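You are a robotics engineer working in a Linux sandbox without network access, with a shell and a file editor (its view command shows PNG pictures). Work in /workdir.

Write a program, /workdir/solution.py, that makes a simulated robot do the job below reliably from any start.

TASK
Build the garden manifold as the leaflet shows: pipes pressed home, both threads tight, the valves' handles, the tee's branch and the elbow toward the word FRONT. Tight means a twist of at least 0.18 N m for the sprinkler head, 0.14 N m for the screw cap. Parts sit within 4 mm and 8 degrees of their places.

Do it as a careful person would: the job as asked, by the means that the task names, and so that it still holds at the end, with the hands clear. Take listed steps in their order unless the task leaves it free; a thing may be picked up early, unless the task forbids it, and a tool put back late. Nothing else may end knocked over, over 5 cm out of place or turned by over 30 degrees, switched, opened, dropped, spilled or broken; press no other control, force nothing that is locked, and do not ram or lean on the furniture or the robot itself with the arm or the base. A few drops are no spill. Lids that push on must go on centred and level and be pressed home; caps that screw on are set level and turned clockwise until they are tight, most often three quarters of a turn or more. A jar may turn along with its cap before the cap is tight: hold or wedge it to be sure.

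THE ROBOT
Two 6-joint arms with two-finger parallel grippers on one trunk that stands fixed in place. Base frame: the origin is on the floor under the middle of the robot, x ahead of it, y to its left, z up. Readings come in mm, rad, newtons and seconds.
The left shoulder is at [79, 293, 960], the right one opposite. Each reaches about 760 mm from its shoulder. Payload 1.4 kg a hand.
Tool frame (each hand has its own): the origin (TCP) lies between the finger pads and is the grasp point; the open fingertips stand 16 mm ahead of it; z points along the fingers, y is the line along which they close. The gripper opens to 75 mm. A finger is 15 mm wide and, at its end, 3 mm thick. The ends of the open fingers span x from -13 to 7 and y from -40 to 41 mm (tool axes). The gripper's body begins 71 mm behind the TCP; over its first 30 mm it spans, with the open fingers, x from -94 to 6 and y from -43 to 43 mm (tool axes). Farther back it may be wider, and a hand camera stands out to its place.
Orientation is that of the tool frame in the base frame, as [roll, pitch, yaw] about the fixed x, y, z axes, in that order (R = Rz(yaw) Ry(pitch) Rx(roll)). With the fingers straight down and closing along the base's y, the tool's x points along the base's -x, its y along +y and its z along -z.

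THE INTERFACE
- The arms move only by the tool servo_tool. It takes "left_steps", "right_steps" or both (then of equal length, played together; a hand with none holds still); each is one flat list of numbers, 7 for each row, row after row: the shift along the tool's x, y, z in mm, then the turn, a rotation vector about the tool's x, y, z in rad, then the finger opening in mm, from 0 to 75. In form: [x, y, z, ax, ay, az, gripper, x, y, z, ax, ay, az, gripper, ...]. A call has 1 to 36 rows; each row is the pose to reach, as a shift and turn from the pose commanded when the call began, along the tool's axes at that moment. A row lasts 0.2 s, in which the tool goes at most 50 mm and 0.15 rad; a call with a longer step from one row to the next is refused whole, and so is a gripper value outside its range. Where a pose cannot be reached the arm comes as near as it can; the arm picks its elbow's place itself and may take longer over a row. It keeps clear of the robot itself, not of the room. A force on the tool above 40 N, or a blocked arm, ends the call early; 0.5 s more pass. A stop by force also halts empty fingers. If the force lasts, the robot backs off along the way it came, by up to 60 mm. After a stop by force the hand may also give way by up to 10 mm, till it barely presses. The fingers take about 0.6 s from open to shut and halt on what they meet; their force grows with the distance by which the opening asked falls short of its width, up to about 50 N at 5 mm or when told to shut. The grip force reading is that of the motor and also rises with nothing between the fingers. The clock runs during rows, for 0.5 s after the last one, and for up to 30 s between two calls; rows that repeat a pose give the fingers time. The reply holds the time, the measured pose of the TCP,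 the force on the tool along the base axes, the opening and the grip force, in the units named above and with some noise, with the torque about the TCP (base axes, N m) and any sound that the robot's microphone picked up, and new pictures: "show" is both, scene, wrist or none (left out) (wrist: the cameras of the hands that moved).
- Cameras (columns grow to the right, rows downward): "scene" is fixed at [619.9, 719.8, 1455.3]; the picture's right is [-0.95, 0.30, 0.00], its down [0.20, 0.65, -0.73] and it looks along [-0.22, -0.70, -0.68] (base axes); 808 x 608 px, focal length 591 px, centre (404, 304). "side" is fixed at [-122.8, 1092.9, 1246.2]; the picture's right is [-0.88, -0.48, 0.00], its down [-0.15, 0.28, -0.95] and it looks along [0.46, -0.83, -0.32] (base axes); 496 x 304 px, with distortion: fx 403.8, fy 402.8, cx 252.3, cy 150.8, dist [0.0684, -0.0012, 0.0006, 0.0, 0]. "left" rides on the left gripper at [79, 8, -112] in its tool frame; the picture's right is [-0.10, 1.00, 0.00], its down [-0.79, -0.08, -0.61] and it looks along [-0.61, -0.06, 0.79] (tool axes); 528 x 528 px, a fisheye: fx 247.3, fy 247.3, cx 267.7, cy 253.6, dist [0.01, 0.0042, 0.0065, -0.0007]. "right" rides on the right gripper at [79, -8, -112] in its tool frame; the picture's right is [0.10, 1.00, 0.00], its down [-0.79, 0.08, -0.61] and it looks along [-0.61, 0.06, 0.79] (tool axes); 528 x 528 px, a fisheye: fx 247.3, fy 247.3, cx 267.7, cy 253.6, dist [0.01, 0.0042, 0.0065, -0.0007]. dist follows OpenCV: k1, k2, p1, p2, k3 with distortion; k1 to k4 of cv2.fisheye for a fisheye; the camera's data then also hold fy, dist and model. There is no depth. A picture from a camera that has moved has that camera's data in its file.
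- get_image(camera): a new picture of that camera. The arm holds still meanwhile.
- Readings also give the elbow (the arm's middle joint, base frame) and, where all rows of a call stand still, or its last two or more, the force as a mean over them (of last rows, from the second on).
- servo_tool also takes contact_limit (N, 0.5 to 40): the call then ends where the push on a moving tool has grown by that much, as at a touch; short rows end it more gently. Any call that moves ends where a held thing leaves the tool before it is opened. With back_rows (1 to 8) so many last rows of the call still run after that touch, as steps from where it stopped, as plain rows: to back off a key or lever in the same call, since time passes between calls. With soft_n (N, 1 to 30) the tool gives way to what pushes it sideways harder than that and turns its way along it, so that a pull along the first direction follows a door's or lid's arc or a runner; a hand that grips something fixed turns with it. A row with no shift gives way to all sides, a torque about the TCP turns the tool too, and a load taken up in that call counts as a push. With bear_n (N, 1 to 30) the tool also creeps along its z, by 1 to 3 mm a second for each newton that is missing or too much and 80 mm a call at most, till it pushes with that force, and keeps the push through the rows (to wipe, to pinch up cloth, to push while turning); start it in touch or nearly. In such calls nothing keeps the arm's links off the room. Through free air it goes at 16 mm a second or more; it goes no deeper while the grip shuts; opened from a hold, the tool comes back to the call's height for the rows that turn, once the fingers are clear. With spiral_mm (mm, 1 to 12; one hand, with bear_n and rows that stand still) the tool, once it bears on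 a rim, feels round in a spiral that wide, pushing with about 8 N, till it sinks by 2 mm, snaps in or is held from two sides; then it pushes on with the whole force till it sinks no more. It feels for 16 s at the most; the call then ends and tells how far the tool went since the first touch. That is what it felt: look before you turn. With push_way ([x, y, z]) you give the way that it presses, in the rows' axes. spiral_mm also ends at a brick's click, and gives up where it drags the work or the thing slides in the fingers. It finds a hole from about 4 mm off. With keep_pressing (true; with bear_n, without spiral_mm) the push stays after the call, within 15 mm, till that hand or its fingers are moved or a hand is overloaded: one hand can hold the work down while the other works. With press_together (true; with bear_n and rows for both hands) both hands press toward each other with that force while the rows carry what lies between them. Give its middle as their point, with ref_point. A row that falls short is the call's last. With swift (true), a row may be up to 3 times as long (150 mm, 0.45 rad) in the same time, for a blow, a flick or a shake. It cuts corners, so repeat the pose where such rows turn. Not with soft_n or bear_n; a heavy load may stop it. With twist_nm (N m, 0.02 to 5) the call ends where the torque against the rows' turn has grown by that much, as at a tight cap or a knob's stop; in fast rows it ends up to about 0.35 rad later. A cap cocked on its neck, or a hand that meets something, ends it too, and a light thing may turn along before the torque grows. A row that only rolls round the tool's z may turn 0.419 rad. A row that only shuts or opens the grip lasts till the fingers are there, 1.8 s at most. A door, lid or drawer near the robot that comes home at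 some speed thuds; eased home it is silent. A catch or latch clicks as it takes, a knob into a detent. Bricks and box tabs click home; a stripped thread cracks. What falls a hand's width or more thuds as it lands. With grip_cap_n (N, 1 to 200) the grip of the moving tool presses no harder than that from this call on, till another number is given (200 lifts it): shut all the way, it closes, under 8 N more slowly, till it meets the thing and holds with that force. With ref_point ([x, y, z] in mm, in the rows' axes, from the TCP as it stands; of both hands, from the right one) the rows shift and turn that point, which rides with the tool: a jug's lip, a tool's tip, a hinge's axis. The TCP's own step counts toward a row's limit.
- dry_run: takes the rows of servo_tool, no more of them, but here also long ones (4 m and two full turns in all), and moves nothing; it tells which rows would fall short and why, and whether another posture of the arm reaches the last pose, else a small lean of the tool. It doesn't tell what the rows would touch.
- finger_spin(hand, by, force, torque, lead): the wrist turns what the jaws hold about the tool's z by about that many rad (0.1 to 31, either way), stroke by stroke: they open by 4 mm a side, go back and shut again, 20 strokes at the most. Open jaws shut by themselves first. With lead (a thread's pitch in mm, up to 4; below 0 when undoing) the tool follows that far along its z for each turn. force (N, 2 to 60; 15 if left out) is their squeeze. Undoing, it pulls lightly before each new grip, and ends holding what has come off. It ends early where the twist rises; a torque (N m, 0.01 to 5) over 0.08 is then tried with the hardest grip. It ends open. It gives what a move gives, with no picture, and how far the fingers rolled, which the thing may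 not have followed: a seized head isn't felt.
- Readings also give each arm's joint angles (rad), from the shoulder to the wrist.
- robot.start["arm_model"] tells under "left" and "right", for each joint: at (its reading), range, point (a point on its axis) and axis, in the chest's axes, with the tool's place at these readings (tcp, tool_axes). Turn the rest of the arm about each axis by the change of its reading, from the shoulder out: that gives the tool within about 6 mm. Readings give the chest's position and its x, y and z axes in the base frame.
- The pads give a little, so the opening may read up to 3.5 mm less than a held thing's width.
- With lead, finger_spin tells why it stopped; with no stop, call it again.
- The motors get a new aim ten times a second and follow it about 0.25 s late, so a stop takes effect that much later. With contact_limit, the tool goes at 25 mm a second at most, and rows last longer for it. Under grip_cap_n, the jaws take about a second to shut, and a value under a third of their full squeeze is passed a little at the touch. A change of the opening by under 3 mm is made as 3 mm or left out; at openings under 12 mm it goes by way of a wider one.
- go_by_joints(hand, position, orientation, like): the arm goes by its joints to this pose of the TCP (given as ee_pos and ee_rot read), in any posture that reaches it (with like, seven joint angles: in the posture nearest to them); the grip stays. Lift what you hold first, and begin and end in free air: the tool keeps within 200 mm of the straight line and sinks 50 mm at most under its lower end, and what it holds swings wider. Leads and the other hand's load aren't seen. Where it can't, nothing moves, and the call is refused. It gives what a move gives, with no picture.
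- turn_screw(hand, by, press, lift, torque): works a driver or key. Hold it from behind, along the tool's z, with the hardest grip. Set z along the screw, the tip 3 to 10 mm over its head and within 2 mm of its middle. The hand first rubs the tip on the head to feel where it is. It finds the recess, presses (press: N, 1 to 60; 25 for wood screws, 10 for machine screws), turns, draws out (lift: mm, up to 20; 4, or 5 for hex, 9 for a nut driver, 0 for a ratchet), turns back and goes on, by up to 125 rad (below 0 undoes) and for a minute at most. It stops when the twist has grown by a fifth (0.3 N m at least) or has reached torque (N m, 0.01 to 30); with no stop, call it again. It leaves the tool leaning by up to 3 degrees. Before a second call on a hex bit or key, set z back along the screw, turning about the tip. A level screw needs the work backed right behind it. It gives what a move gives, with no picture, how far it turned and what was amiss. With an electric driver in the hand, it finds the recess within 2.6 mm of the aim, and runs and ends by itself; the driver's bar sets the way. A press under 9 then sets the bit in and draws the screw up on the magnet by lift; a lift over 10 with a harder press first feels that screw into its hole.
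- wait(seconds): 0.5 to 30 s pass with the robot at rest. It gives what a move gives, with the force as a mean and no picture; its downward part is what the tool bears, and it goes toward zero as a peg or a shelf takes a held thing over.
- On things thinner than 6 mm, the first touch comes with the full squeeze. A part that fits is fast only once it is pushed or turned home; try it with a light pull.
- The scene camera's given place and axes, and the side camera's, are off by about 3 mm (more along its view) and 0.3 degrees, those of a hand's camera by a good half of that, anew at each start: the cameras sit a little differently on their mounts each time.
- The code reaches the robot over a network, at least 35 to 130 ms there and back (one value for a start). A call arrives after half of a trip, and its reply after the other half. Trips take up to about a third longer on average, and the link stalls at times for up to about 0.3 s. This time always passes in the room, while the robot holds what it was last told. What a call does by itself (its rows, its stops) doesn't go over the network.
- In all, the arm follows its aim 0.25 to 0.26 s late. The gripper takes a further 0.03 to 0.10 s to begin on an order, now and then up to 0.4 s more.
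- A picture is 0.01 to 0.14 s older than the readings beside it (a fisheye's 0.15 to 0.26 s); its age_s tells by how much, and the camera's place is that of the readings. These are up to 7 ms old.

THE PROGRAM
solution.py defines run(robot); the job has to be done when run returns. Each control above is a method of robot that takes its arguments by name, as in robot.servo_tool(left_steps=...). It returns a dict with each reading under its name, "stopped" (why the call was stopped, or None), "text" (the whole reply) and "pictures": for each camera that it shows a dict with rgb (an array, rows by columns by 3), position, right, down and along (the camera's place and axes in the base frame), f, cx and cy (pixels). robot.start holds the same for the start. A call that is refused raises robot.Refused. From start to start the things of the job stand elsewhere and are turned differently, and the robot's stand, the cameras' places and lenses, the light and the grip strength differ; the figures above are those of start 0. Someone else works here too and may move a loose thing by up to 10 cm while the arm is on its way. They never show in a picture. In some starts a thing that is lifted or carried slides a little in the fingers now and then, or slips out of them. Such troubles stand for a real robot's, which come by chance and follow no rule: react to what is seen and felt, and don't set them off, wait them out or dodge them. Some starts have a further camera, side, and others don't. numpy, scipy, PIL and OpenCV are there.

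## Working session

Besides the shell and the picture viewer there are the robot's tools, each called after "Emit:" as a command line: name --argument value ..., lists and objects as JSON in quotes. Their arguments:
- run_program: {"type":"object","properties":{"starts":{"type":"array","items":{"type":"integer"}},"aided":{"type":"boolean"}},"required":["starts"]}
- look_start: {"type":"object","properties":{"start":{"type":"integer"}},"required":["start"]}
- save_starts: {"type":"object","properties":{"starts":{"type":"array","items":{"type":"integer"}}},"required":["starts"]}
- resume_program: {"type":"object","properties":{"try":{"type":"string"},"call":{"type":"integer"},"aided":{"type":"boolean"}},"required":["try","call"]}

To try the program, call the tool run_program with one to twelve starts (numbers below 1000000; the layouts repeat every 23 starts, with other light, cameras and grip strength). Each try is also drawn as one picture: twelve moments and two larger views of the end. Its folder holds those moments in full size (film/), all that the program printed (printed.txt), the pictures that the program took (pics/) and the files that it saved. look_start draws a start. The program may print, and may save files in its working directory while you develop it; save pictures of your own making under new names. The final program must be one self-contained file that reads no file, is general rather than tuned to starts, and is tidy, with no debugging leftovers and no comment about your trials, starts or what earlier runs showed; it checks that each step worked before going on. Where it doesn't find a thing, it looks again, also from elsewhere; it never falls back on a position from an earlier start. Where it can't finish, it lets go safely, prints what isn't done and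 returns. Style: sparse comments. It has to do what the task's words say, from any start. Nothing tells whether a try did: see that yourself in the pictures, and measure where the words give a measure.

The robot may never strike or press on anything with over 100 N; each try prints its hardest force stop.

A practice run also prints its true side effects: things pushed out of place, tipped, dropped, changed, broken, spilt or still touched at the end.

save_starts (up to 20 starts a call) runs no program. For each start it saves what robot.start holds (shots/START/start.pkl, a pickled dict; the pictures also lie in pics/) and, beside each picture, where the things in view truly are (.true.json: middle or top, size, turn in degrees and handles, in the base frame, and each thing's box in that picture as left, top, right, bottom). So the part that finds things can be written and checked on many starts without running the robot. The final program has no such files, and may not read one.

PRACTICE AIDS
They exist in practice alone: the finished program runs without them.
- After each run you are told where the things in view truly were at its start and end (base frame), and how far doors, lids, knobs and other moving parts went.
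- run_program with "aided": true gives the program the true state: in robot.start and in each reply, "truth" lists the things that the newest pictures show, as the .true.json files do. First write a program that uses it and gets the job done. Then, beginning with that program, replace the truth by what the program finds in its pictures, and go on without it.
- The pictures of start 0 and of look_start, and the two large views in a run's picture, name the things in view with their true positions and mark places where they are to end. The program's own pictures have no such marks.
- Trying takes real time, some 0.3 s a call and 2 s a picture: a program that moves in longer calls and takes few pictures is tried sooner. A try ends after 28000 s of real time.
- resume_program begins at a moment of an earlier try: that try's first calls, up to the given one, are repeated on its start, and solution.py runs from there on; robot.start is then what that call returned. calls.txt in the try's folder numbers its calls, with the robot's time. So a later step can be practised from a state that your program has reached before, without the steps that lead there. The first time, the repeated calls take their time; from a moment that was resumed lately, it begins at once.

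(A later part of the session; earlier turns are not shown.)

```bash
cd /workdir && cat src/a_geometry.py src/bb_parts.py src/g_world.py src/h_arm.py
```

```text
from contextlib import suppress
from copy import copy
from functools import lru_cache
from itertools import product

import cv2
import numpy as np
from scipy.linalg import block_diag
from scipy.sparse.csgraph import dijkstra
from scipy.spatial import ConvexHull
from scipy.spatial.transform import Rotation

UP = np.array([0.0, 0.0, 1.0])
DEG = np.pi / 180


class Trouble(Exception):
    """A step has not worked."""


# ---------------------------------------------------------------- rigid poses (4 x 4, mm)

def unit(v):
    v = np.asarray(v, float)
    return v / np.maximum(np.linalg.norm(v, axis=-1, keepdims=True), 1e-12)


def norm(v):
    return np.linalg.norm(v, axis=-1)


def dot(a, b):
    return np.einsum('...i,...i->...', a, b)


def wrap(angle):
    return (angle + np.pi) % (2 * np.pi) - np.pi


def pose(shift=(0, 0, 0), rotation=np.eye(3)):
    shift, rotation = np.asarray(shift, float), np.asarray(rotation, float)
    T = np.zeros(np.broadcast_shapes(shift.shape[:-1], rotation.shape[:-2]) + (4, 4))
    T[..., :3, :3], T[..., :3, 3], T[..., 3, 3] = rotation, shift, 1
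    return T


def turn(axis, angle):
    """Pose turned about axis 0, 1 or 2; angle may be an array."""
    angle = np.asarray(angle, float)
    T = np.zeros(angle.shape + (4, 4)) + np.eye(4)
    i, j = (axis + 1) % 3, (axis + 2) % 3
    T[..., i, i] = T[..., j, j] = np.cos(angle)
    T[..., j, i], T[..., i, j] = np.sin(angle), -np.sin(angle)
    return T


def inverse(T):
    R = np.swapaxes(T[..., :3, :3], -1, -2)
    return pose(-(R @ T[..., :3, 3:])[..., 0], R)


def apply(T, points):
    return np.asarray(points, float) @ np.swapaxes(T[..., :3, :3], -1, -2) + (
        T[..., None, :3, 3] if T.ndim > 2 else T[:3, 3])


def nudged(T, step):
    """T shifted by step[:3] and turned about its own origin by step[3:], in base axes."""
    return pose(T[..., :3, 3] + step[:3], Rotation.from_rotvec(step[3:]).as_matrix() @ T[..., :3, :3])


def offset(T, start):
    """The step that nudges start into T."""
    return np.r_[T[:3, 3] - start[:3, 3], Rotation.from_matrix(T[:3, :3] @ start[:3, :3].T).as_rotvec()]


def shifted(T, shift):
    return pose(T[..., :3, 3] + shift, T[..., :3, :3])


def angle_between(a, b):
    return np.arccos(np.clip(dot(unit(a), unit(b)), -1, 1))


# ---------------------------------------------------------------- the kit (z along a part, front at -y)

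PIPE, FITTING, BORE = 10.8, 13.35, 11.3
FRONT = (0, -1, 0)
OUTLETS = (-170.0, -85.0, 0.0, 85.0, 170.0)
SOCKET_TOP, BOARD_TOP = 73.0, 8.5


def pipe(length, material):
    return lathe([(0, length, PIPE, PIPE, material)], bores=(9.1, 9.1))


def valve(handle):
    return (lathe([(0, 12.4, FITTING, FITTING, GREY), (12.4, 25.8, 19.7, 19.7, BLACK), (25.8, 52, 18.5, 18.5, GREY),
                   (52, 58, 18.5, FITTING, GREY), (58, 78, FITTING, FITTING, GREY)], bores=(BORE, BORE))
            + lathe([(15, 23.8, 9, 9, GREY), (23.8, 34.9, 10.3, 10.3, handle)], (0, 0, 42.3), FRONT)
            + box((-4, 4), (-34.8, -27.7), (15.5, 69.1), handle))


def elbow():
    solids = (lathe([(0, 26, FITTING, FITTING, GREY)], bores=(BORE, 0))
              + lathe([(14, 39.8, FITTING, FITTING, GREY)], (0, 0, 40), FRONT, (0, BORE)))
    for a in np.radians([15, 45, 75]):
        solids += lathe([(-7, 7, 13.15, 13.15, GREY)], (0, 14 * np.cos(a) - 14, 26 + 14 * np.sin(a)),
                        (0, -np.sin(a), np.cos(a)))
    return solids


def header():
    tees = [(x - 38.7, x + 38.7, FITTING, FITTING, GREY) for x in OUTLETS]
    solids = box(*SLABS['header'][0], PLANK) + lathe(
        [(-229.1, -210.2, 13, 13, BRASS), (-210.2, 211, PIPE, PIPE, GREY)] + tees
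        + [(211, 226, FITTING, FITTING, WHITE)], (0, 0, 33.3), (1, 0, 0))
    for x in OUTLETS[:4]:
        solids += lathe([(33.3, SOCKET_TOP, FITTING, FITTING, GREY)], (x, 0, 0), bores=(0, BORE))
    return (solids + hexagon((73, 81.3), 16.5, GREY, OUTLETS[4])
            + lathe([(33.3, 73, FITTING, FITTING, GREY), (81.3, 93.1, 9.8, 9.8, GREY)], (OUTLETS[4], 0, 0), UP, (0, 7)))


def board(name, pegs, radius, height):
    return sum([box(*slab, WOOD) for slab in SLABS[name]]
               + [lathe([(BOARD_TOP, BOARD_TOP + height, radius, radius, WOOD)], (x, y, 0)) for x, y in pegs], [])


SLABS = {'header': [((-230, 230), (-49.7, 49.7), (0, 17.3))],
         'fittings board': [((-110, 110), (-124.9, 124.9), (0, BOARD_TOP)),
                            ((-58.5, -50.5), (-107.7, -68.7), (BOARD_TOP, 16.6))],
         'pipe board': [((-62.5, 62.5), (-125.6, 125.6), (0, BOARD_TOP))]}
FITTING_PEGS = [(x, 86.9) for x in (-54.5, 0.5, 55.5)] + [(x, 3.9) for x in (-82.5, -27.5, 27.5, 82.5)]
PIPE_PEGS = [(-32, 94), (32, 61), (-32, 31), (32, -2), (-32, -32), (32, -65), (-32, -95)]
SHAPES = {name: Shape(solids) for name, solids in {
    'header': header(),
    'fittings board': board('fittings board', FITTING_PEGS, 10, 12),
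    'pipe board': board('pipe board', PIPE_PEGS, 8, 16),
    'long pipe': pipe(115, WHITE),
    'short pipe': pipe(80, GREY),
    'stub pipe': pipe(62, BLACK),
    'blue valve': valve(BLUE),
    'red valve': valve(RED),
    'tee': (lathe([(0, 10.1, 13.5, 13.5, BLACK), (10.1, 78, FITTING, FITTING, GREY)], bores=(BORE, BORE))
            + lathe([(0, 39.6, FITTING, FITTING, GREY)], (0, 0, 39.4), FRONT, (0, BORE))),
    'elbow': elbow(),
    'adaptor': (lathe([(0, 23.4, FITTING, FITTING, GREY), (32.7, 46.4, 9.7, 9.7, GREY)], bores=(BORE, 6.7))
                + hexagon((23.4, 32.7), 17.9, GREY)),
    'hose tail': lathe([(0, 27, FITTING, FITTING, ORANGE), (27, 30.6, FITTING, 7.1, ORANGE),
                        (30.6, 55, 7.1, 7.1, ORANGE)], bores=(BORE, 5)),
    'sprinkler head': lathe([(0, 17.3, 15.9, 15.9, GREEN), (17.3, 22.3, 15.9, 9, GREEN), (22.3, 30.3, 9, 9, GREEN),
                             (30.3, 41.5, 6, 6, ORANGE), (41.5, 42, 11, 11, ORANGE), (42, 45, 11, 1, ORANGE)],
                            bores=(10, 0)),
    'screw cap': lathe([(0, 17.6, 15.6, 15.6, YELLOW), (17.6, 19, 15.6, 13, YELLOW)], bores=(10, 0)),
    'stop end': lathe([(0, 25.6, FITTING, FITTING, WHITE), (25.6, 29.5, FITTING, 1, WHITE)], bores=(BORE, 0)),
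    'washer': lathe([(0, 3, 15.5, 15.5, BLACK)], bores=(10.5, 10.5), inside=UNKNOWN),
}.items()}
FINGER = np.array([(6.4, 0, 14.7), (-5.6, 0, 15.3), (-23.4, 0, -6.9), (-44.7, 0, -46.7), (15, 0, -68),
                   (5.2, 2.2, 16.1), (3.5, 25.2, -49.9), (15.1, 17, -65.7), (-46.5, 8.7, -50)])


@lru_cache(None)
def gripper(gap):
    return Shape(sum((block((FINGER + [0, gap / 2, 0]) * [1, side, 1], ROBOT) for side in (-1, 1)),
                     box((-95, -8), (-50, 50), (-200, -62), ROBOT)))


# ---------------------------------------------------------------- what is known of the room and the arms

class World:
    """A Kalman filter over the arms' errors and the poses of all things."""

    def __init__(self):
        self.x, self.P = np.zeros(0), np.zeros((0, 0))
        self.arms, self.bodies = {}, []

    def extend(self, mean, covariance):
        slots = len(self.x) + np.arange(len(mean))
        self.x, self.P = np.r_[self.x, mean], block_diag(self.P, covariance)
        return slots

    def put(self, body, T, covariance, holder=None):
        """Starts the body's estimate anew at T; it and the covariance are kept in the frame of any holder."""
        if body.slots is None:
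            body.slots = self.extend(np.zeros(6), covariance)
        if body not in self.bodies:
            self.bodies.append(body)
        self.x[body.slots] = self.P[body.slots] = self.P[:, body.slots] = 0
        self.P[np.ix_(body.slots, body.slots)] = covariance
        body.holder, body.anchor, body.T = holder, inverse(holder.T) @ T if holder else T, T

    def doubt(self, body, covariance):
        self.P[np.ix_(body.slots, body.slots)] += covariance

    def forget(self, body):
        if body in self.bodies:
            self.bodies.remove(body)
        body.holder = None

    def measure(self, body, T, frame, covariance):
        """Takes in that the body is at T, as judged from a frame with this sensitivity."""
        S = np.linalg.solve(about(body.T[:3, 3]), self.sensitivity(body) - frame)
        gain = self.P @ S.T @ np.linalg.inv(S @ self.P @ S.T + covariance)
        self.x, self.P = self.x + gain @ offset(T, body.T), self.P - gain @ S @ self.P
        self.refresh()

    def refresh(self):
        for arm in self.arms.values():
            arm.T = arm.true_pose(arm.q, arm.lash)
        for body in sorted(self.bodies, key=Body.storey):
            T = nudged(body.anchor, self.x[body.slots])
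            body.T = body.holder.T @ T if body.holder else T

    def sensitivity(self, body):
        """The body's twist for each change of the state."""
        if isinstance(body.holder, Body):
            S = self.sensitivity(body.holder)
        else:
            S = body.holder.sensitivity() if body.holder else np.zeros((6, len(self.x)))
        if body.slots is not None:
            S[:, body.slots] = about(body.T[:3, 3]) @ (both_axes(body.holder.T) if body.holder else np.eye(6))
        return S

    def observe(self, arm, view, skip=()):
        """Fits the state to a picture; returns each body's support in it."""
        prior, hands = self.x.copy(), [other.hand_body() for other in self.arms.values()]
        own = hands[list(self.arms.values()).index(arm)]
        among = self.bodies + hands
        view.T, view.hands = arm.camera(), hands
        wanted = [body for body in self.bodies if body not in skip and view.may_show(body)] + [own] * (arm.gap > 60)
        covariance = self.P
        for stage, floor in enumerate((2.0, 1.3, 0.9)):
            outline = Outline(view, wanted, among) if stage != 1 else outline
            outline.keep((outline.inner != ROBOT) | (outline.pixels[:, 1] < 305))
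            seen = [(body, outline.owner == among.index(body)) for body in wanted]
            relative = [self.sensitivity(body) - arm.sensitivity(camera=True) for body in wanted]
            rows, sigma = twist_rows(view, outline)[1], np.zeros(len(outline.owner))
            for (body, own_points), S in zip(seen, relative):
                sigma[own_points] = dot(rows[own_points] @ (S @ covariance @ S.T), rows[own_points])
            sigma = np.clip(np.sqrt(sigma) * 0.6 ** stage, floor, 6.0 / 2 ** stage)
            matches = Matches(view, outline, np.ceil(2 * sigma.max(initial=1.5)))
            for _ in range(3):
                pixels, rows = twist_rows(view, outline)
                way, trust = matches.residuals(pixels, sigma)
                weights = trust * outline.length / 3 / np.maximum(sigma, 1) ** 2
                H, g = np.zeros_like(self.P), np.zeros_like(self.x)
                for (body, own_points), S in zip(seen, relative):
                    J, A = rows[own_points], about(body.centre)
                    information = J.T @ (J * weights[own_points, None])
                    blunt = np.linalg.inv(np.eye(6) + information @ A @ MODEL_ERROR @ A.T)
                    H += S.T @ blunt @ information @ S
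                    g += S.T @ blunt @ J.T @ (weights * way)[own_points]
                gain = np.linalg.solve(np.eye(len(g)) + self.P @ H, self.P)
                self.x = prior + gain @ (g + H @ (self.x - prior))
                self.refresh()
                view.T, own.T = arm.camera(), arm.T
        self.P = (gain + gain.T) / 2
        return {body: matches.support(body) for body in wanted}


MODEL_ERROR = spread(0.15, 0.25)


# ---------------------------------------------------------------- an arm

GIVE = 1 / np.array([80.0, 80, 80, 11, 11, 11]) + 1 / 450
BACKLASH = np.array([0.155, 0.03, 0.015, 0.005, 0.058, 0.03]) * DEG
DRIFT = spread(0.35, 0.09)
OPEN = 75.0
# the forearm, the wrist and the camera, each in the frame of its link
LIMBS = {2: Shape(lathe([(0, FOREARM, 45, 45, ROBOT)], axis=unit((-60, 0, 245)))),
         3: Shape(lathe([(-100, 40, 42, 42, ROBOT)])), 6: Shape(box((-8, 105), (-26, 26), (-142, -90), ROBOT))}


def read_pose(reply, hand):
    return pose(reply[hand + '_ee_pos'], Rotation.from_euler('xyz', reply[hand + '_ee_rot']).as_matrix())


class Arm:
    """Takes and gives true poses; its errors are part of the world's state."""

    def __init__(self, robot, world, hand):
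        self.robot, self.world, self.hand = robot, world, hand
        self.q = solve_joints(hand, read_pose(robot.start, hand))[0]
        self.command, self.lash = self.q.copy(), np.zeros(6)
        self.gap, self.opening = robot.start[hand + '_finger_gap'], OPEN
        self.mount = inverse(read_pose(robot.start, hand)) @ View(robot.start['pictures'][hand]).T
        self.palette = self.view = self.stopped = self.width = None
        self.unsure, self.sounds, self.support = np.ones(6), '', {}
        # the joints' zero errors are taken to cancel at the tool where it points down
        down = solve_joints(hand, pose([380, 250 * SIDES[hand], 880]) @ FINGERS_DOWN)[0]
        tie = np.vstack([np.eye(6), -jacobian(hand, down)[:3]])
        zero = np.array([0.4, 0.7, 0.4, 3, 2.5, 3]) * DEG
        slots = world.extend(tie @ [0, 0.5 * DEG, 0, 0, 0, 0], tie * zero ** 2 @ tie.T + np.diag([0] * 6 + [16] * 3))
        self.zero, self.base = slots[:6], slots[6:]
        self.sag = world.extend(np.array([0, 1.5, 1, 1.7, 2.4, 0]) * DEG, np.diag(np.array([0, 1, 1, 0.5, 0.5, 0]) * DEG) ** 2)
        self.drift = world.extend(np.zeros(6), DRIFT)
        self.seat = world.extend(np.zeros(6), spread((1.3, 1.3, 2.3), 0.18))
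        self.T = self.true_pose(self.q, self.lash)
        world.arms[hand] = self

    def levers(self, q):
        """The hand's lever about each joint, in metres."""
        frames = links(self.hand, q)
        mass = (frames[6] @ [-44, 0, -90, 1])[..., :3]
        return np.stack([dot(frame[..., :3, k], np.cross(mass - frame[..., :3, 3], -UP))
                         for frame, k in zip(frames, JOINT_AXES)], -1) / 1000

    def errors(self, q, lash):
        return self.world.x[self.zero] + self.world.x[self.sag] * self.levers(q) - BACKLASH * lash

    def true_pose(self, q, lash):
        x = self.world.x
        return nudged(shifted(links(self.hand, q + self.errors(q, lash))[6], x[self.base]), x[self.drift])

    def joints(self, T):
        """Readings at which the tool truly is at T, and the margin to the arm's limits."""
        x = self.world.x
        undone = pose(T[..., :3, 3] - x[self.base] - x[self.drift[:3]],
                      Rotation.from_rotvec(-x[self.drift[3:]]).as_matrix() @ T[..., :3, :3])
        q, margin = solve_joints(self.hand, undone)
        q = q - self.errors(q - x[self.zero], 0)
        inside = np.minimum(np.minimum(q - JOINT_LOW, JOINT_HIGH - q).min(-1), q[..., 2] - FOREARM_BEND - 0.2)
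        return q, np.minimum(margin + 0.03, inside)

    def camera(self, T=None):
        step = self.world.x[self.seat]
        return (self.T if T is None else T) @ self.mount @ nudged(np.eye(4), step)

    def sensitivity(self, camera=False):
        S, A = np.zeros((6, len(self.world.x))), about(self.T[:3, 3])
        J = A @ jacobian(self.hand, self.q + self.world.x[self.zero])
        S[:, self.zero], S[:, self.sag], S[:3, self.base], S[:, self.drift] = J, J * self.levers(self.q), np.eye(3), A
        if camera:
            T = self.camera()
            S[:, self.seat] = about(T[:3, 3]) @ both_axes(T)
        return S

    def hand_body(self):
        return Body('hand', gripper(round(self.gap)), self.T, self)

    def bulk(self, q, gap):
        """The arm as an obstacle to the other one."""
        frames = links(self.hand, q)[:6] + [self.true_pose(q, 0)]
        return [Body('arm', shape, frames[k]) for k, shape in [*LIMBS.items(), (6, gripper(round(gap)))]]

    def note(self, reply, passed=()):
        """Takes in the readings after a call that led through the joint angles passed."""
        q, world = solve_joints(self.hand, read_pose(reply, self.hand))[0], self.world
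        path = np.diff(np.vstack([self.q, *passed, q]), axis=0)
        for step in path:
            self.lash = np.clip(self.lash + step / (0.1 * DEG), -1, 1)
        kept = np.exp(-(np.abs(path).sum(0) @ [500, 500, 400, 200, 150, 100]) / 80)
        world.x[self.drift] *= kept
        world.P[self.drift] *= kept
        world.P[:, self.drift] *= kept
        world.P[np.ix_(self.drift, self.drift)] += (1 - kept ** 2) * DRIFT
        self.q, self.gap = q, reply[self.hand + '_finger_gap']
        self.force = np.array(reply[self.hand + '_wrist_force'])
        self.torque = np.array(reply[self.hand + '_wrist_torque'])
        self.grip = reply[self.hand + '_grasp_force']
        world.refresh()

    def take_in(self, picture):
        view = View(picture)
        view.T = self.camera()
        view.palette = self.palette = self.palette or Palette(table_white(view))
        return view

    def friction(self, q):
        """How far each joint trails its command while it moves."""
        band = np.array([0.24, 0.06, 0.40, 0.32, 0.31, 0.31])
        band[1] += 1.6 * abs(self.levers(q)[1])
        return band * DEG

    def lead(self, q, force):
        """How far the command has to lead each joint for the tool to push with this force."""
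        return GIVE * (jacobian(self.hand, q)[:3].T @ force) / 1000

    def send(self, commands, passed=(), opening=None, look=False, **options):
        """Plays rows of commanded joint angles; returns whether the arm got through them."""
        opening = self.opening if opening is None else opening
        letting_go, self.opening = self.opening == 0 < opening, opening
        rows, stride = [self.command], 2.9 if options.get('swift') else 1.0
        for command in commands:
            step = offset(*links(self.hand, np.array([command, rows[-1]]))[6])
            rows += list(np.linspace(rows[-1], command, int(max(norm(step[:3]) / 44, norm(step[3:]) / 0.13) / stride) + 2)[1:])
        chunks = np.array_split(rows[1:] + rows[-1:] * (2 if look else 0), len(rows) // 34 + 1)
        for chunk in chunks:
            steps = inverse(links(self.hand, self.command)[6]) @ links(self.hand, chunk)[6]
            rows = np.c_[steps[:, :3, 3], Rotation.from_matrix(steps[:, :3, :3]).as_rotvec(), [opening] * len(steps)]
            reply = self.robot.servo_tool(**{self.hand + '_steps': np.round(rows, 5).ravel().tolist()}, **options,
                                          **({'show': 'wrist'} if look and chunk is chunks[-1] else {}))
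            self.command, self.stopped = chunk[-1], reply['stopped']
            self.sounds += ' ' + str(reply.get('heard', ''))
            if self.stopped:
                break
        self.note(reply, () if self.stopped else passed)
        if self.stopped or letting_go:
            self.command, self.unsure = self.q, np.ones(6)
        if look and self.stopped:
            self.look()
        elif look:
            self.view = self.take_in(reply['pictures'][self.hand])
            self.support = self.world.observe(self, self.view)
        return not self.stopped

    def look(self):
        stopped = self.stopped
        self.hold(rows=1, look=True)
        self.stopped = stopped

    def rows(self, path, pace, force=np.zeros(3)):
        """Commands along a path of joint angles, ahead of it by the joints' friction and by a push."""
        rows, start = [], self.q
        way = np.clip((self.command - self.q - self.lead(self.q, force)) / self.friction(self.q), -1, 1)
        for end in path:
            step = offset(*links(self.hand, np.array([end, start]))[6])
            count = int(max(norm(step[:3]) / pace, max(norm(step[3:]), np.abs(end - start).max()) / 0.1)) + 1
            ahead = np.sign(end - start)
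            way = ahead + (way - ahead) * np.exp(-np.abs(end - start) / (0.1 * DEG))
            rows += list(np.linspace(start, end, count + 1)[1:] + self.friction(end) * way + self.lead(end, force))
            start = end
        return np.array(rows), way

    def follow(self, path, pace=30.0, **options):
        """Moves through free air along a path of joint angles."""
        before, (rows, way) = self.q, self.rows(path, pace)
        if not self.send(np.vstack([rows, rows[-1]]), path[:-1], **options):
            return False
        # the true command is not reported, so it is inferred from where the joints come to rest
        band = self.friction(self.q)
        moved = (np.abs(way) > 0.9) & ((self.q - before) * way > 0.15 * DEG)
        error = self.q + band * np.where(moved, way, np.clip((self.command - self.q) / band, -1.2, 1.2)) - self.command
        self.command = self.command + error * np.maximum(self.unsure, 0.3)
        self.unsure = np.where(moved, self.unsure / (1 + self.unsure), self.unsure)
        return True

    def line(self, *poses):
        """Joint angles along straight lines through the poses."""
        points, start = [], self.T
        for T in poses:
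            step = offset(T, start)
            count = int(max(norm(step[:3]) / 12, norm(step[3:]) / 0.09)) + 1
            points += [nudged(start, step * k / count) for k in range(1, count + 1)]
            start = T
        return self.joints(np.array(points))[0]

    def go(self, *poses, **options):
        return self.follow(self.line(*poses), **options)

    def touch(self, *poses, force=0.0, pace=3.0, **options):
        """Moves slowly where the hand may meet something, and presses down with this force."""
        path = self.line(*poses)
        rows = self.rows(path, pace, -force * UP)[0]
        return self.send(np.vstack([rows, rows[-1]]), path[:-1], **options)

    def pulse(self, q, force, stay=3):
        """Presses down for a moment from the joint angles q."""
        top, rest = (q + self.lead(q, -push * UP) for push in (force, 2))
        count = max(4, int(norm(offset(*links(self.hand, np.array([top, q]))[6])[:3]) / 32) + 1)
        return self.send(np.vstack([np.linspace(self.command, top, count + 1)[1:], [top] * stay,
                                    np.linspace(top, rest, count + 1)[1:]]))

    def hold(self, opening=None, rows=2, **options):
        return self.send(np.array([self.command] * rows), opening=opening, **options)
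```

```bash
cd /workdir && cat src/i_clear.py src/j_grips.py src/l_paths.py src/n_routes.py src/o_joints.py
```

```text
# ---------------------------------------------------------------- keeping clear of things

FAR = 25.0
FINGER_SKIN = Shape(block(FINGER, ROBOT)).skin(7)
PALM = [(x, y, -84, 17) for x in (-80, -56, -32, -8) for y in (-36, -12, 12, 36)]
WRIST = [(-44, 0, z, 40) for z in (-115, -145, -175)]
CAMERA = [(79, 0, -116, 26), (50, 0, -120, 22), (20, 0, -120, 22)]


def balls(points, radius=0.0):
    return np.c_[points, np.full(len(points), radius)]


def finger_balls(gap):
    finger = FINGER_SKIN + [0, gap / 2, 0]
    return balls(np.vstack([finger, finger * [1, -1, 1]]))


def hand_balls(gap):
    return np.vstack([finger_balls(gap), PALM, WRIST, CAMERA])


def carried(T, local):
    """Balls (x, y, z, radius) given in a frame, at each pose of that frame."""
    points = apply(T, local[:, :3])
    return np.concatenate([points, np.broadcast_to(local[:, 3:], points.shape[:-1] + (1,))], -1)


def forearm_balls(hand, q):
    elbow, wrist = (frame[..., :3, 3] for frame in links(hand, q)[2:4])
    points = np.stack([wrist + s * (elbow - wrist) for s in (0, 0.25, 0.5)], -2)
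    return np.concatenate([points, np.full(points.shape[:-1] + (1,), 45.0)], -1)


def clearance(sets, bodies, floor=TABLE_Z):
    """For each set of balls, the least distance to the bodies and the table, up to FAR."""
    points, radii = sets[..., :3].reshape(-1, 3), sets[..., 3].ravel()
    gaps = np.minimum(points[:, 2] - radii - floor, FAR)
    low, high = points.min(0, initial=np.inf), points.max(0, initial=-np.inf)
    for body in bodies:
        centre, half = body.centre, np.abs(body.T[:3, :3]) @ body.shape.half + FAR
        if (centre + half + 45 > low).all() and (centre - half - 45 < high).all():
            near = np.flatnonzero(points[:, 2] - radii < centre[2] + half[2])
            near = near[(np.abs(points[near] - centre) < half + radii[near, None]).all(1)]
            distance = body.shape.distances(apply(inverse(body.T), points[near])).min(1) - radii[near]
            gaps[near] = np.minimum(gaps[near], distance)
    return gaps.reshape(sets.shape[:-1]).min(-1, initial=FAR)


def surroundings(left, right):
    """Room kept for what stands behind and beside the two boards, and for the robot's trunk."""
    x, left, right = (left[0] + right[0]) / 2, left[1], right[1]
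    behind = block([(x + dx, y, TABLE_Z + z) for dx, z in ((140, 0), (230, 260), (400, 260), (400, 0))
                    for y in (right + 130, left - 110)], UNKNOWN)
    beside = block([(x + dx, right - dy, TABLE_Z + z) for dy, z in ((192, 0), (230, 75), (400, 75), (400, 0))
                    for dx in (-60, 200)], UNKNOWN)
    zones = [behind, beside, box((x + 100, x + 400), (left + 125, left + 400), (TABLE_Z, TABLE_Z + 350), UNKNOWN),
             box((-100, 125), (-400, 400), (0, 1020), UNKNOWN)]
    return [Body('surroundings', Shape(zone), np.eye(4)) for zone in zones]


# ---------------------------------------------------------------- ways to hold and to rest each part

ROUND, PLAY = 24, 16.0
EVERY_SPIN = tuple(range(0, 360, 15))


def zone(height, width, cost=0.0, spins=(0,), depths=(0, 7), frame=np.eye(4), aside=0.0):
    return frame @ pose([0, 0, height]), width, cost, spins, [(aside, 0, depth) for depth in depths]


def pipe_zones(*heights):
    return [zone(height, 2 * PIPE, 0.004 * height, depths=(0, 7.5)) for height in heights]


VALVE_ZONES = [zone(69, 2 * FITTING, 0.1, EVERY_SPIN, (3,)), zone(42, 37, 0.2, (90, 270), (5,))]
# each part's number of turns that look alike, and where the pads may take it
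HOLDS = {
    'long pipe': (ROUND, pipe_zones(50, 68, 85, 100)),
    'short pipe': (ROUND, pipe_zones(44, 54, 66)),
    'stub pipe': (ROUND, pipe_zones(42, 50)),
    'blue valve': (1, VALVE_ZONES),
    'red valve': (1, VALVE_ZONES),
    'tee': (1, [zone(42, 2 * FITTING, 0, (90, 270), (0,)), zone(66, 2 * FITTING, 0.15, EVERY_SPIN, (3,))]),
    'elbow': (1, [zone(24, 2 * FITTING, 0, (90, 270)), zone(13, 2 * FITTING, 0.3, (0, 180), (4, 7))]),
    'adaptor': (6, [zone(28, 31, 0, (90,)), zone(11, 2 * FITTING, 0.5, (0, 15, 30, 45), (7,)),
                    zone(41, 19.4, 0.8, (0, 15, 30, 45), (10,))]),
    'hose tail': (ROUND, [zone(16, 2 * FITTING)]),
    'sprinkler head': (ROUND, [zone(10, 31.8, depths=(6, 9)), zone(14, 31.8, 0.3, depths=(6, 9))]),
    'screw cap': (ROUND, [zone(10, 31.2, depths=(6, 9))]),
    'stop end': (ROUND, [zone(15, 2 * FITTING, depths=(2, 7))]),
    'washer': (ROUND, [zone(1.5, 31, depths=(10,)), zone(1.5, 31, 0.3, depths=(13.2,), aside=3)]),
}


REVERSIBLE = ('long pipe', 'short pipe', 'stub pipe', 'washer')
# how a part may come to lie (lean, and turn about its axis): steady ways, in which it may be set down, and others
STANDING, LYING, UPSIDE_DOWN = (0, 0), (90, 0), (180, 0)
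VALVE_RESTS = [STANDING, (93, 15), (93, 165)], [UPSIDE_DOWN, (90, -90)]
RESTS = {
    'long pipe': ([STANDING, LYING], []),
    'short pipe': ([STANDING, LYING], []),
    'stub pipe': ([STANDING, LYING], []),
    'blue valve': VALVE_RESTS,
    'red valve': VALVE_RESTS,
    'tee': ([STANDING, LYING, (90, 180)], [UPSIDE_DOWN]),
    'elbow': ([LYING, (90, 180)], [STANDING, (15, 90)]),
    'adaptor': ([STANDING, (85, 0)], [(112, 0), UPSIDE_DOWN]),
    'hose tail': ([STANDING, LYING], [(104, 0), UPSIDE_DOWN]),
    'sprinkler head': ([STANDING, (101, 0)], [(25, 0), (163, 0)]),
    'screw cap': ([STANDING, LYING], [(28, 0), (152, 0), UPSIDE_DOWN]),
    'stop end': ([STANDING, LYING], [(25, 0), UPSIDE_DOWN]),
    'washer': ([STANDING], []),
}


def resting(name, ways):
    """The part's poses on a level top at height 0, with its middle over the origin."""
    shape, poses = SHAPES[name], []
    for lean, spin in ways:
        T = turn(1, lean * DEG) @ turn(2, spin * DEG)
        poses.append(shifted(T, -np.r_[apply(T, shape.centre)[:2], apply(T, shape.points)[:, 2].min()]))
    return np.array(poses)


class Kind:
    """All grips that suit a part, as tool poses in its frame."""

    def __init__(self, name):
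        self.shape, (order, zones) = SHAPES[name], HOLDS[name]
        self.round, self.alike = order == ROUND, turn(2, np.arange(order) * 2 * np.pi / order)
        if name in REVERSIBLE:
            self.alike = np.vstack([self.alike, self.alike @ pose(2 * self.shape.centre[2] * UP) @ turn(1, np.pi)])
        self.skin = balls(self.shape.skin(7))
        itself, tilts = [Body(name, self.shape, np.eye(4))], np.arange(-135, 136, 7.5) * DEG
        grips, widths, costs = [], [], []
        for frame, width, cost, spins, touches in zones:
            for spin, touch in product(spins, touches):
                G = frame @ leaning(spin * DEG, tilts) @ inverse(pose(touch))
                shut = clearance(carried(G, hand_balls(width + 3)), itself, -np.inf)
                wide = clearance(carried(G @ pose([0, 0, -12]), hand_balls(width + PLAY)), itself, -np.inf)
                palm = clearance(carried(G, np.array(PALM + CAMERA)), itself, -np.inf)
                good = (shut > 1) & (wide > 2) & (palm > 5)
                grips += list(G[good])
                widths += [width] * good.sum()
                costs += [cost + 0.02 * touch[2]] * good.sum()
        self.grips, self.widths, self.costs = np.array(grips), np.array(widths), np.array(costs)

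    def squared(self, T):
        """T with a round part turned about its axis so that its y axis lies level."""
        across = np.cross(UP, T[:3, 2])
        if not self.round or norm(across) < 0.15:
            return T
        return pose(T[:3, 3], np.column_stack([np.cross(unit(across), T[:3, 2]), unit(across), T[:3, 2]]))


kind_of = lru_cache(None)(Kind)


# ---------------------------------------------------------------- ways through the room

LEVERS = np.array([500, 500, 420, 240, 170, 90])


def bearing(arm, point):
    x, y, _ = point - shoulder(arm.hand)
    return np.arctan2(y, x)


def room(arm, q, local, obstacles):
    """Clearance of the forearm and of the balls on the tool at these joint angles."""
    return np.minimum(clearance(carried(arm.true_pose(q, 0), local), obstacles),
                      clearance(forearm_balls(arm.hand, q), obstacles))


def path_to(arm, goal, local, obstacles, edge):
    """A short clear path of joint angles to the goal, which keeps beyond x = edge where it can."""
    nodes = [arm.q, goal]
    ends, spare = arm.true_pose(np.array(nodes), 0), room(arm, np.array(nodes), local, obstacles)
    for T in ends:
        heading = bearing(arm, T[:3, 3])
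        outward = turn(2, heading)[:3, 0]
        stops = [shifted(T @ pose([0, 0, -back]), rise * UP) for back in (0, 45) for rise in (5, 50, 100, 160, 230)]
        stops += [pose(shoulder(arm.hand) + 400 * outward + rise * UP) @ leaning(heading, 0.6) for rise in (0, 70, 140)]
        for stop in stops:
            q, margin = arm.joints(shifted(stop, -np.arange(0, 200, 20)[:, None] * outward))
            nodes += list(q[margin > 0.04][:1])
    nodes = np.array(nodes)
    lengths = norm((nodes[:, None] - nodes) * LEVERS)
    costs, tried = lengths + 30, set()
    while True:
        total, before = dijkstra(costs, indices=1, return_predecessors=True)
        if np.isinf(total[0]):
            raise Trouble('no clear way for the %s arm' % arm.hand)
        route = [0]
        while route[-1] != 1:
            route.append(before[route[-1]])
        untried = [(i, j) for i, j in zip(route, route[1:]) if (i, j) not in tried]
        if not untried:
            return nodes[route[1:]]
        for i, j in untried:
            q = np.linspace(nodes[i], nodes[j], int(lengths[i, j] / 14) + 3)[1:-1]
            places = arm.true_pose(q, 0)[:, :3, 3]
            beyond = np.maximum(norm(places[:, None] - ends[:, :3, 3]) - 75, 0)
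            gaps = room(arm, q, local, obstacles)
            risk = 2 * np.mean(places[:, 0] < edge) + 2 * np.mean(np.exp(-gaps / 5))
            clear = (gaps >= np.minimum((spare - 1.5 + 0.2 * beyond).min(1), 16)).all()
            costs[i, j] = costs[j, i] = costs[i, j] * (1 + risk) if clear else np.inf
            tried |= {(i, j), (j, i)}


# ---------------------------------------------------------------- routes of a part from hand to hand

BACK, LIFT, HOP = 32.0, 30.0, 1.5
SPINS = turn(2, np.radians(EVERY_SPIN))
NOTCH = 7.5 * DEG
NOTCHES = turn(2, np.arange(48) * NOTCH)
TIPS = np.array([(*corner, 0) for corner in FINGER[[0, 1, 2]]] + PALM + CAMERA)


class Grips:
    """The grips to choose from; the last may be one that a hand has already."""

    def __init__(self, part):
        kind, self.part = kind_of(part.name), part
        self.tools, self.widths, self.costs = kind.grips, kind.widths, kind.costs
        self.slack = np.full(len(self.costs), 1.5 * (part.name == 'washer'))
        if isinstance(part.holder, Arm):
            self.tools = np.vstack([self.tools, [inverse(part.T) @ part.holder.T]])
            self.widths, self.costs = np.r_[self.widths, part.holder.gap + 1], np.r_[self.costs, np.inf]
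            self.slack = np.r_[self.slack, self.slack[0] + 1]


class Station:
    """A place for a part, with the cost of holding it there by each arm, in each pose, with each grip."""

    def __init__(self, cell, grips, poses, lift=LIFT, work=0.0, extra=0.0, tilts=(0, 81)):
        self.cell, self.grips, self.poses, self.lift, self.work, self.extra = cell, grips, poses, lift, work, extra
        self.tools = poses[:, None] @ grips.tools
        self.cost = np.full((2,) + self.tools.shape[:2], np.inf)
        self.play = np.zeros(self.cost.shape)
        up = self.tools[..., 2, :]
        lowest = (up[..., :3] @ TIPS[:, :3].T - TIPS[:, 3]).min(-1) + up[..., 3]
        tilt = np.arccos(np.clip(-up[..., 2], -1, 1))
        fair = (lowest > TABLE_Z - 2) & (np.abs(up[..., 1]) < 0.75) & (tilt < tilts[1] * DEG)
        tools, costs, tilt = self.tools[fair], np.broadcast_to(grips.costs, fair.shape)[fair], tilt[fair] - tilts[0] * DEG
        for cost, arm in zip(self.cost, cell.arms):
            q, margins = arm.joints(np.array([tools, tools @ pose([0, 0, -BACK]), shifted(tools, lift * UP)]))
            margin, reach = margins.min(0) + 0.04 * np.isinf(costs), norm(tools[:, :2, 3] - shoulder(arm.hand)[:2])
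            cost[fair] = np.where(margin > 0.06, 0.04 / np.maximum(margin, 0.06) + 0.1 * q[0, :, 4] ** 2 + 0.04 * q[0, :, 5] ** 2
                                  + (0.3 + 0.5 * work) * tilt ** 2 + 0.5 * tools[:, 2, 1] ** 2
                                  + (0.2 + 0.8 * work) * (reach / 600) ** 4, np.inf)
        self.best = self.cost.min(1)

    def charge(self, cost):
        self.cost += cost
        self.best = self.cost.min(1)

    def check(self, side, k, grip):
        """Adds the cost of tight room to one choice; returns whether that had been done before."""
        if self.play[side, k, grip]:
            return True
        arm, tool, width = self.cell.arms[side], self.tools[k, grip], self.grips.widths[grip]
        obstacles = self.cell.obstacles(self.grips.part)
        backed = tool @ pose(np.outer([0, -0.2, -0.5, -1], BACK * UP))
        raised = shifted(tool, np.outer([0.5, 1], self.lift * UP))
        q = arm.joints(np.vstack([backed, raised]))[0]
        wide = min(room(arm, q, np.array(PALM + WRIST + CAMERA), obstacles).min() - 3,
                   clearance(carried(raised, finger_balls(width)), obstacles).min() + 2)
        options = []
        for play, cost in ((PLAY, 0.0), (PLAY / 2, 0.4)):
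            fingers = carried(backed, finger_balls(width + play))
            gap = min(wide, clearance(fingers, obstacles).min()) + 1.5 * self.grips.slack[grip]
            options.append((cost + 0.8 * np.exp(-gap / 3) if gap > 0.5 else np.inf, play))
        cost, self.play[side, k, grip] = min(options)
        self.cost[side, k, grip] += cost
        self.best[side, grip] = self.cost[side, :, grip].min()
        return False

    def checked(self):
        for choice in zip(*np.nonzero(np.isfinite(self.cost))):
            self.check(*choice)
        return self.cost + self.grips.costs

    def choose(self, side, grip):
        return side, self.cost[side, :, grip].argmin(), grip


def cheapest(stations):
    """The least cost of holding a part in one and the same way at all these stations, and that way."""
    while True:
        costs = sum(station.cost for station in stations) + stations[0].grips.costs
        choice = np.unravel_index(costs.argmin(), costs.shape)
        if np.isinf(costs[choice]) or all([station.check(*choice) for station in stations]):
            return costs[choice], choice


def widest_sweep(costs):
    """The worth of the best clockwise run through neighbouring poses, and its arm, first pose, grip and steps."""
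    gain = np.where(np.isinf(costs), -np.inf, np.exp(-0.4 * costs))
    sums = np.cumsum([np.roll(gain, steps, 1) for steps in range(21)], 0)[2:]
    steps, side, k, grip = np.unravel_index(sums.argmax(), sums.shape)
    return sums.max(), (side, k, grip, steps + 2)


def steadied_sweep(turns, holds):
    """The same where one arm has to hold the part below meanwhile, and that arm's choice."""
    free, holding, options = turns.checked(), holds.checked(), [(-np.inf, None, None)]
    hand = hand_balls(turns.grips.widths.max() + PLAY)
    for side, k, grip in zip(*np.nonzero(np.isfinite(holding))):
        holder, arm, fair = holds.cell.arms[side], holds.cell.arms[1 - side], np.isfinite(free[1 - side])
        if fair.any():
            bulk = holder.bulk(holder.joints(holds.tools[k, grip])[0], holds.grips.widths[grip])
            gaps, costs = room(arm, arm.joints(turns.tools[fair])[0], hand, bulk), np.full(free.shape, np.inf)
            costs[1 - side][fair] = free[1 - side][fair] + np.where(gaps > 3, np.exp(-np.abs(gaps) / 6), np.inf)
            worth, sweep = widest_sweep(costs)
            options.append((worth * np.exp(-0.3 * holding[side, k, grip]), sweep, (side, k, grip)))
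    return max(options, key=lambda option: option[0])


def resting_stations(cell, grips):
    """Stations on the free spots of the table."""
    name, stations = grips.part.name, []
    kind, ways, obstacles = kind_of(name), RESTS[name][0], cell.obstacles(grips.part)
    for spot, (way, T) in product(cell.spots, zip(ways, resting(name, ways))):
        steady = way == STANDING or HOLDS[name][0] == 1
        yaws = np.arange(0, 360 / (HOLDS[name][0] if way == STANDING else 1 + (name in REVERSIBLE)), 30)
        poses = shifted(turn(2, yaws * DEG) @ T, spot)
        gaps = clearance(carried(poses, kind.skin), obstacles, -np.inf)
        for U in poses[(gaps > 20) & (apply(poses, kind.skin[:, :3])[..., 0].min(1) > cell.table[0, 0] + 22)]:
            stations.append(Station(cell, grips, U @ kind.alike, extra=HOP + 0.8 * (not steady)))
    return stations


def plan(cell, part, goal):
    """The cheapest route to the goal: its cost, and for each station on it the arm, the pose and the grip."""
    grips, kind, holder = Grips(part), kind_of(part.name), part.holder
    end = Station(cell, grips, goal.seat() @ SPINS, goal.depth + 14, 1.0)
    if HOLDS[part.name][0] == 1:
        end.charge(np.array([0.7 * (spin > 0) + 0.5 * abs(wrap(spin * DEG)) for spin in EVERY_SPIN])[:, None])
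    start = None if holder else Station(cell, grips, kind.squared(part.T) @ kind.alike)
    rests = None
    for _ in range(4000):
        togo, via = end.best, np.full(end.best.shape, -1)
        if rests:
            there = np.array([rest.best for rest in rests])
            for _ in range(3):
                onward = (there + grips.costs + togo).min((1, 2)) + [rest.extra for rest in rests]
                through = there + onward[:, None, None]
                via, togo = np.where(through.min(0) < togo, through.argmin(0), via), np.minimum(through.min(0), togo)
        route, station = [], start
        choice = (cell.arms.index(holder), len(grips.costs) - 1) if holder else None
        cost = togo[choice] if holder else (start.best + grips.costs + togo).min()
        if rests is None and cost > HOP + 1.2:
            rests = resting_stations(cell, grips)
            continue
        while station is not end and np.isfinite(cost):
            if station:
                choice = np.unravel_index((station.best + grips.costs + togo).argmin(), togo.shape)
                route.append((station, station.choose(*choice)))
            station = end if via[choice] < 0 else rests[via[choice]]
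            route.append((station, station.choose(*choice)))
        if all([station.check(*choice) for station, choice in route]):
            return cost, route
    return np.inf, []


# ---------------------------------------------------------------- the leaflet

# the parts in the order of fitting, each with its outlet, counted from the brass end
LEAFLET = [('screw cap', 4), ('long pipe', 0), ('short pipe', 1), ('short pipe', 2), ('long pipe', 3),
           ('adaptor', 0), ('blue valve', 1), ('red valve', 2), ('tee', 3), ('washer', 0), ('sprinkler head', 0),
           ('stub pipe', 1), ('stub pipe', 2), ('stub pipe', 3), ('hose tail', 1), ('elbow', 2), ('stop end', 3)]
# how far a part goes past the mouth of what takes it
DEPTHS = {'screw cap': 11.8, 'washer': 13.7, 'sprinkler head': 10.7}


class Goal:
    """Where a part belongs: on the header's outlet or on the part of the goal below it."""

    def __init__(self, header, name, outlet, below):
        self.header, self.name, self.below, self.depth = header, name, below, DEPTHS.get(name, 22.3)
        self.mouth = ((0, 0, 2 * SHAPES[below.name].half[2]) if below
                      else (OUTLETS[outlet], 0, 93.1 if outlet == 4 else SOCKET_TOP))
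        self.outlet, self.part, self.troubles = outlet, None, 0
        self.done = self.snapped = False

    @property
    def parent(self):
        return self.below.part if self.below else self.header

    def seat(self):
        return pose(apply(self.parent.T, self.mouth), self.header.T[:3, :3]) @ pose(-self.depth * UP)

    def miss(self, part):
        """The place of the part's foot from the mouth."""
        return part.T[:3, 3] - apply(self.parent.T, self.mouth)

    def home(self):
        """Pipes snap home; fittings only slide onto them."""
        return self.snapped if self.name in PIPES else self.miss(self.part)[2] < 2.5 - self.depth

    def spin(self, part):
        x, y, _ = self.header.T[:3, :3].T @ part.T[:3, 0]
        return np.arctan2(y, x)

    def askew(self, part):
        """How far a part that has a front is turned from FRONT."""
        return self.spin(part) * (HOLDS[part.name][0] == 1)

    def on_axis(self, part, height=None):
        """The part's pose straight on the mouth, with its foot at this height or else where it is."""
        height = self.miss(part)[2] if height is None else height
        return shifted(self.seat() @ turn(2, self.spin(part)), (height + self.depth) * UP)
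```

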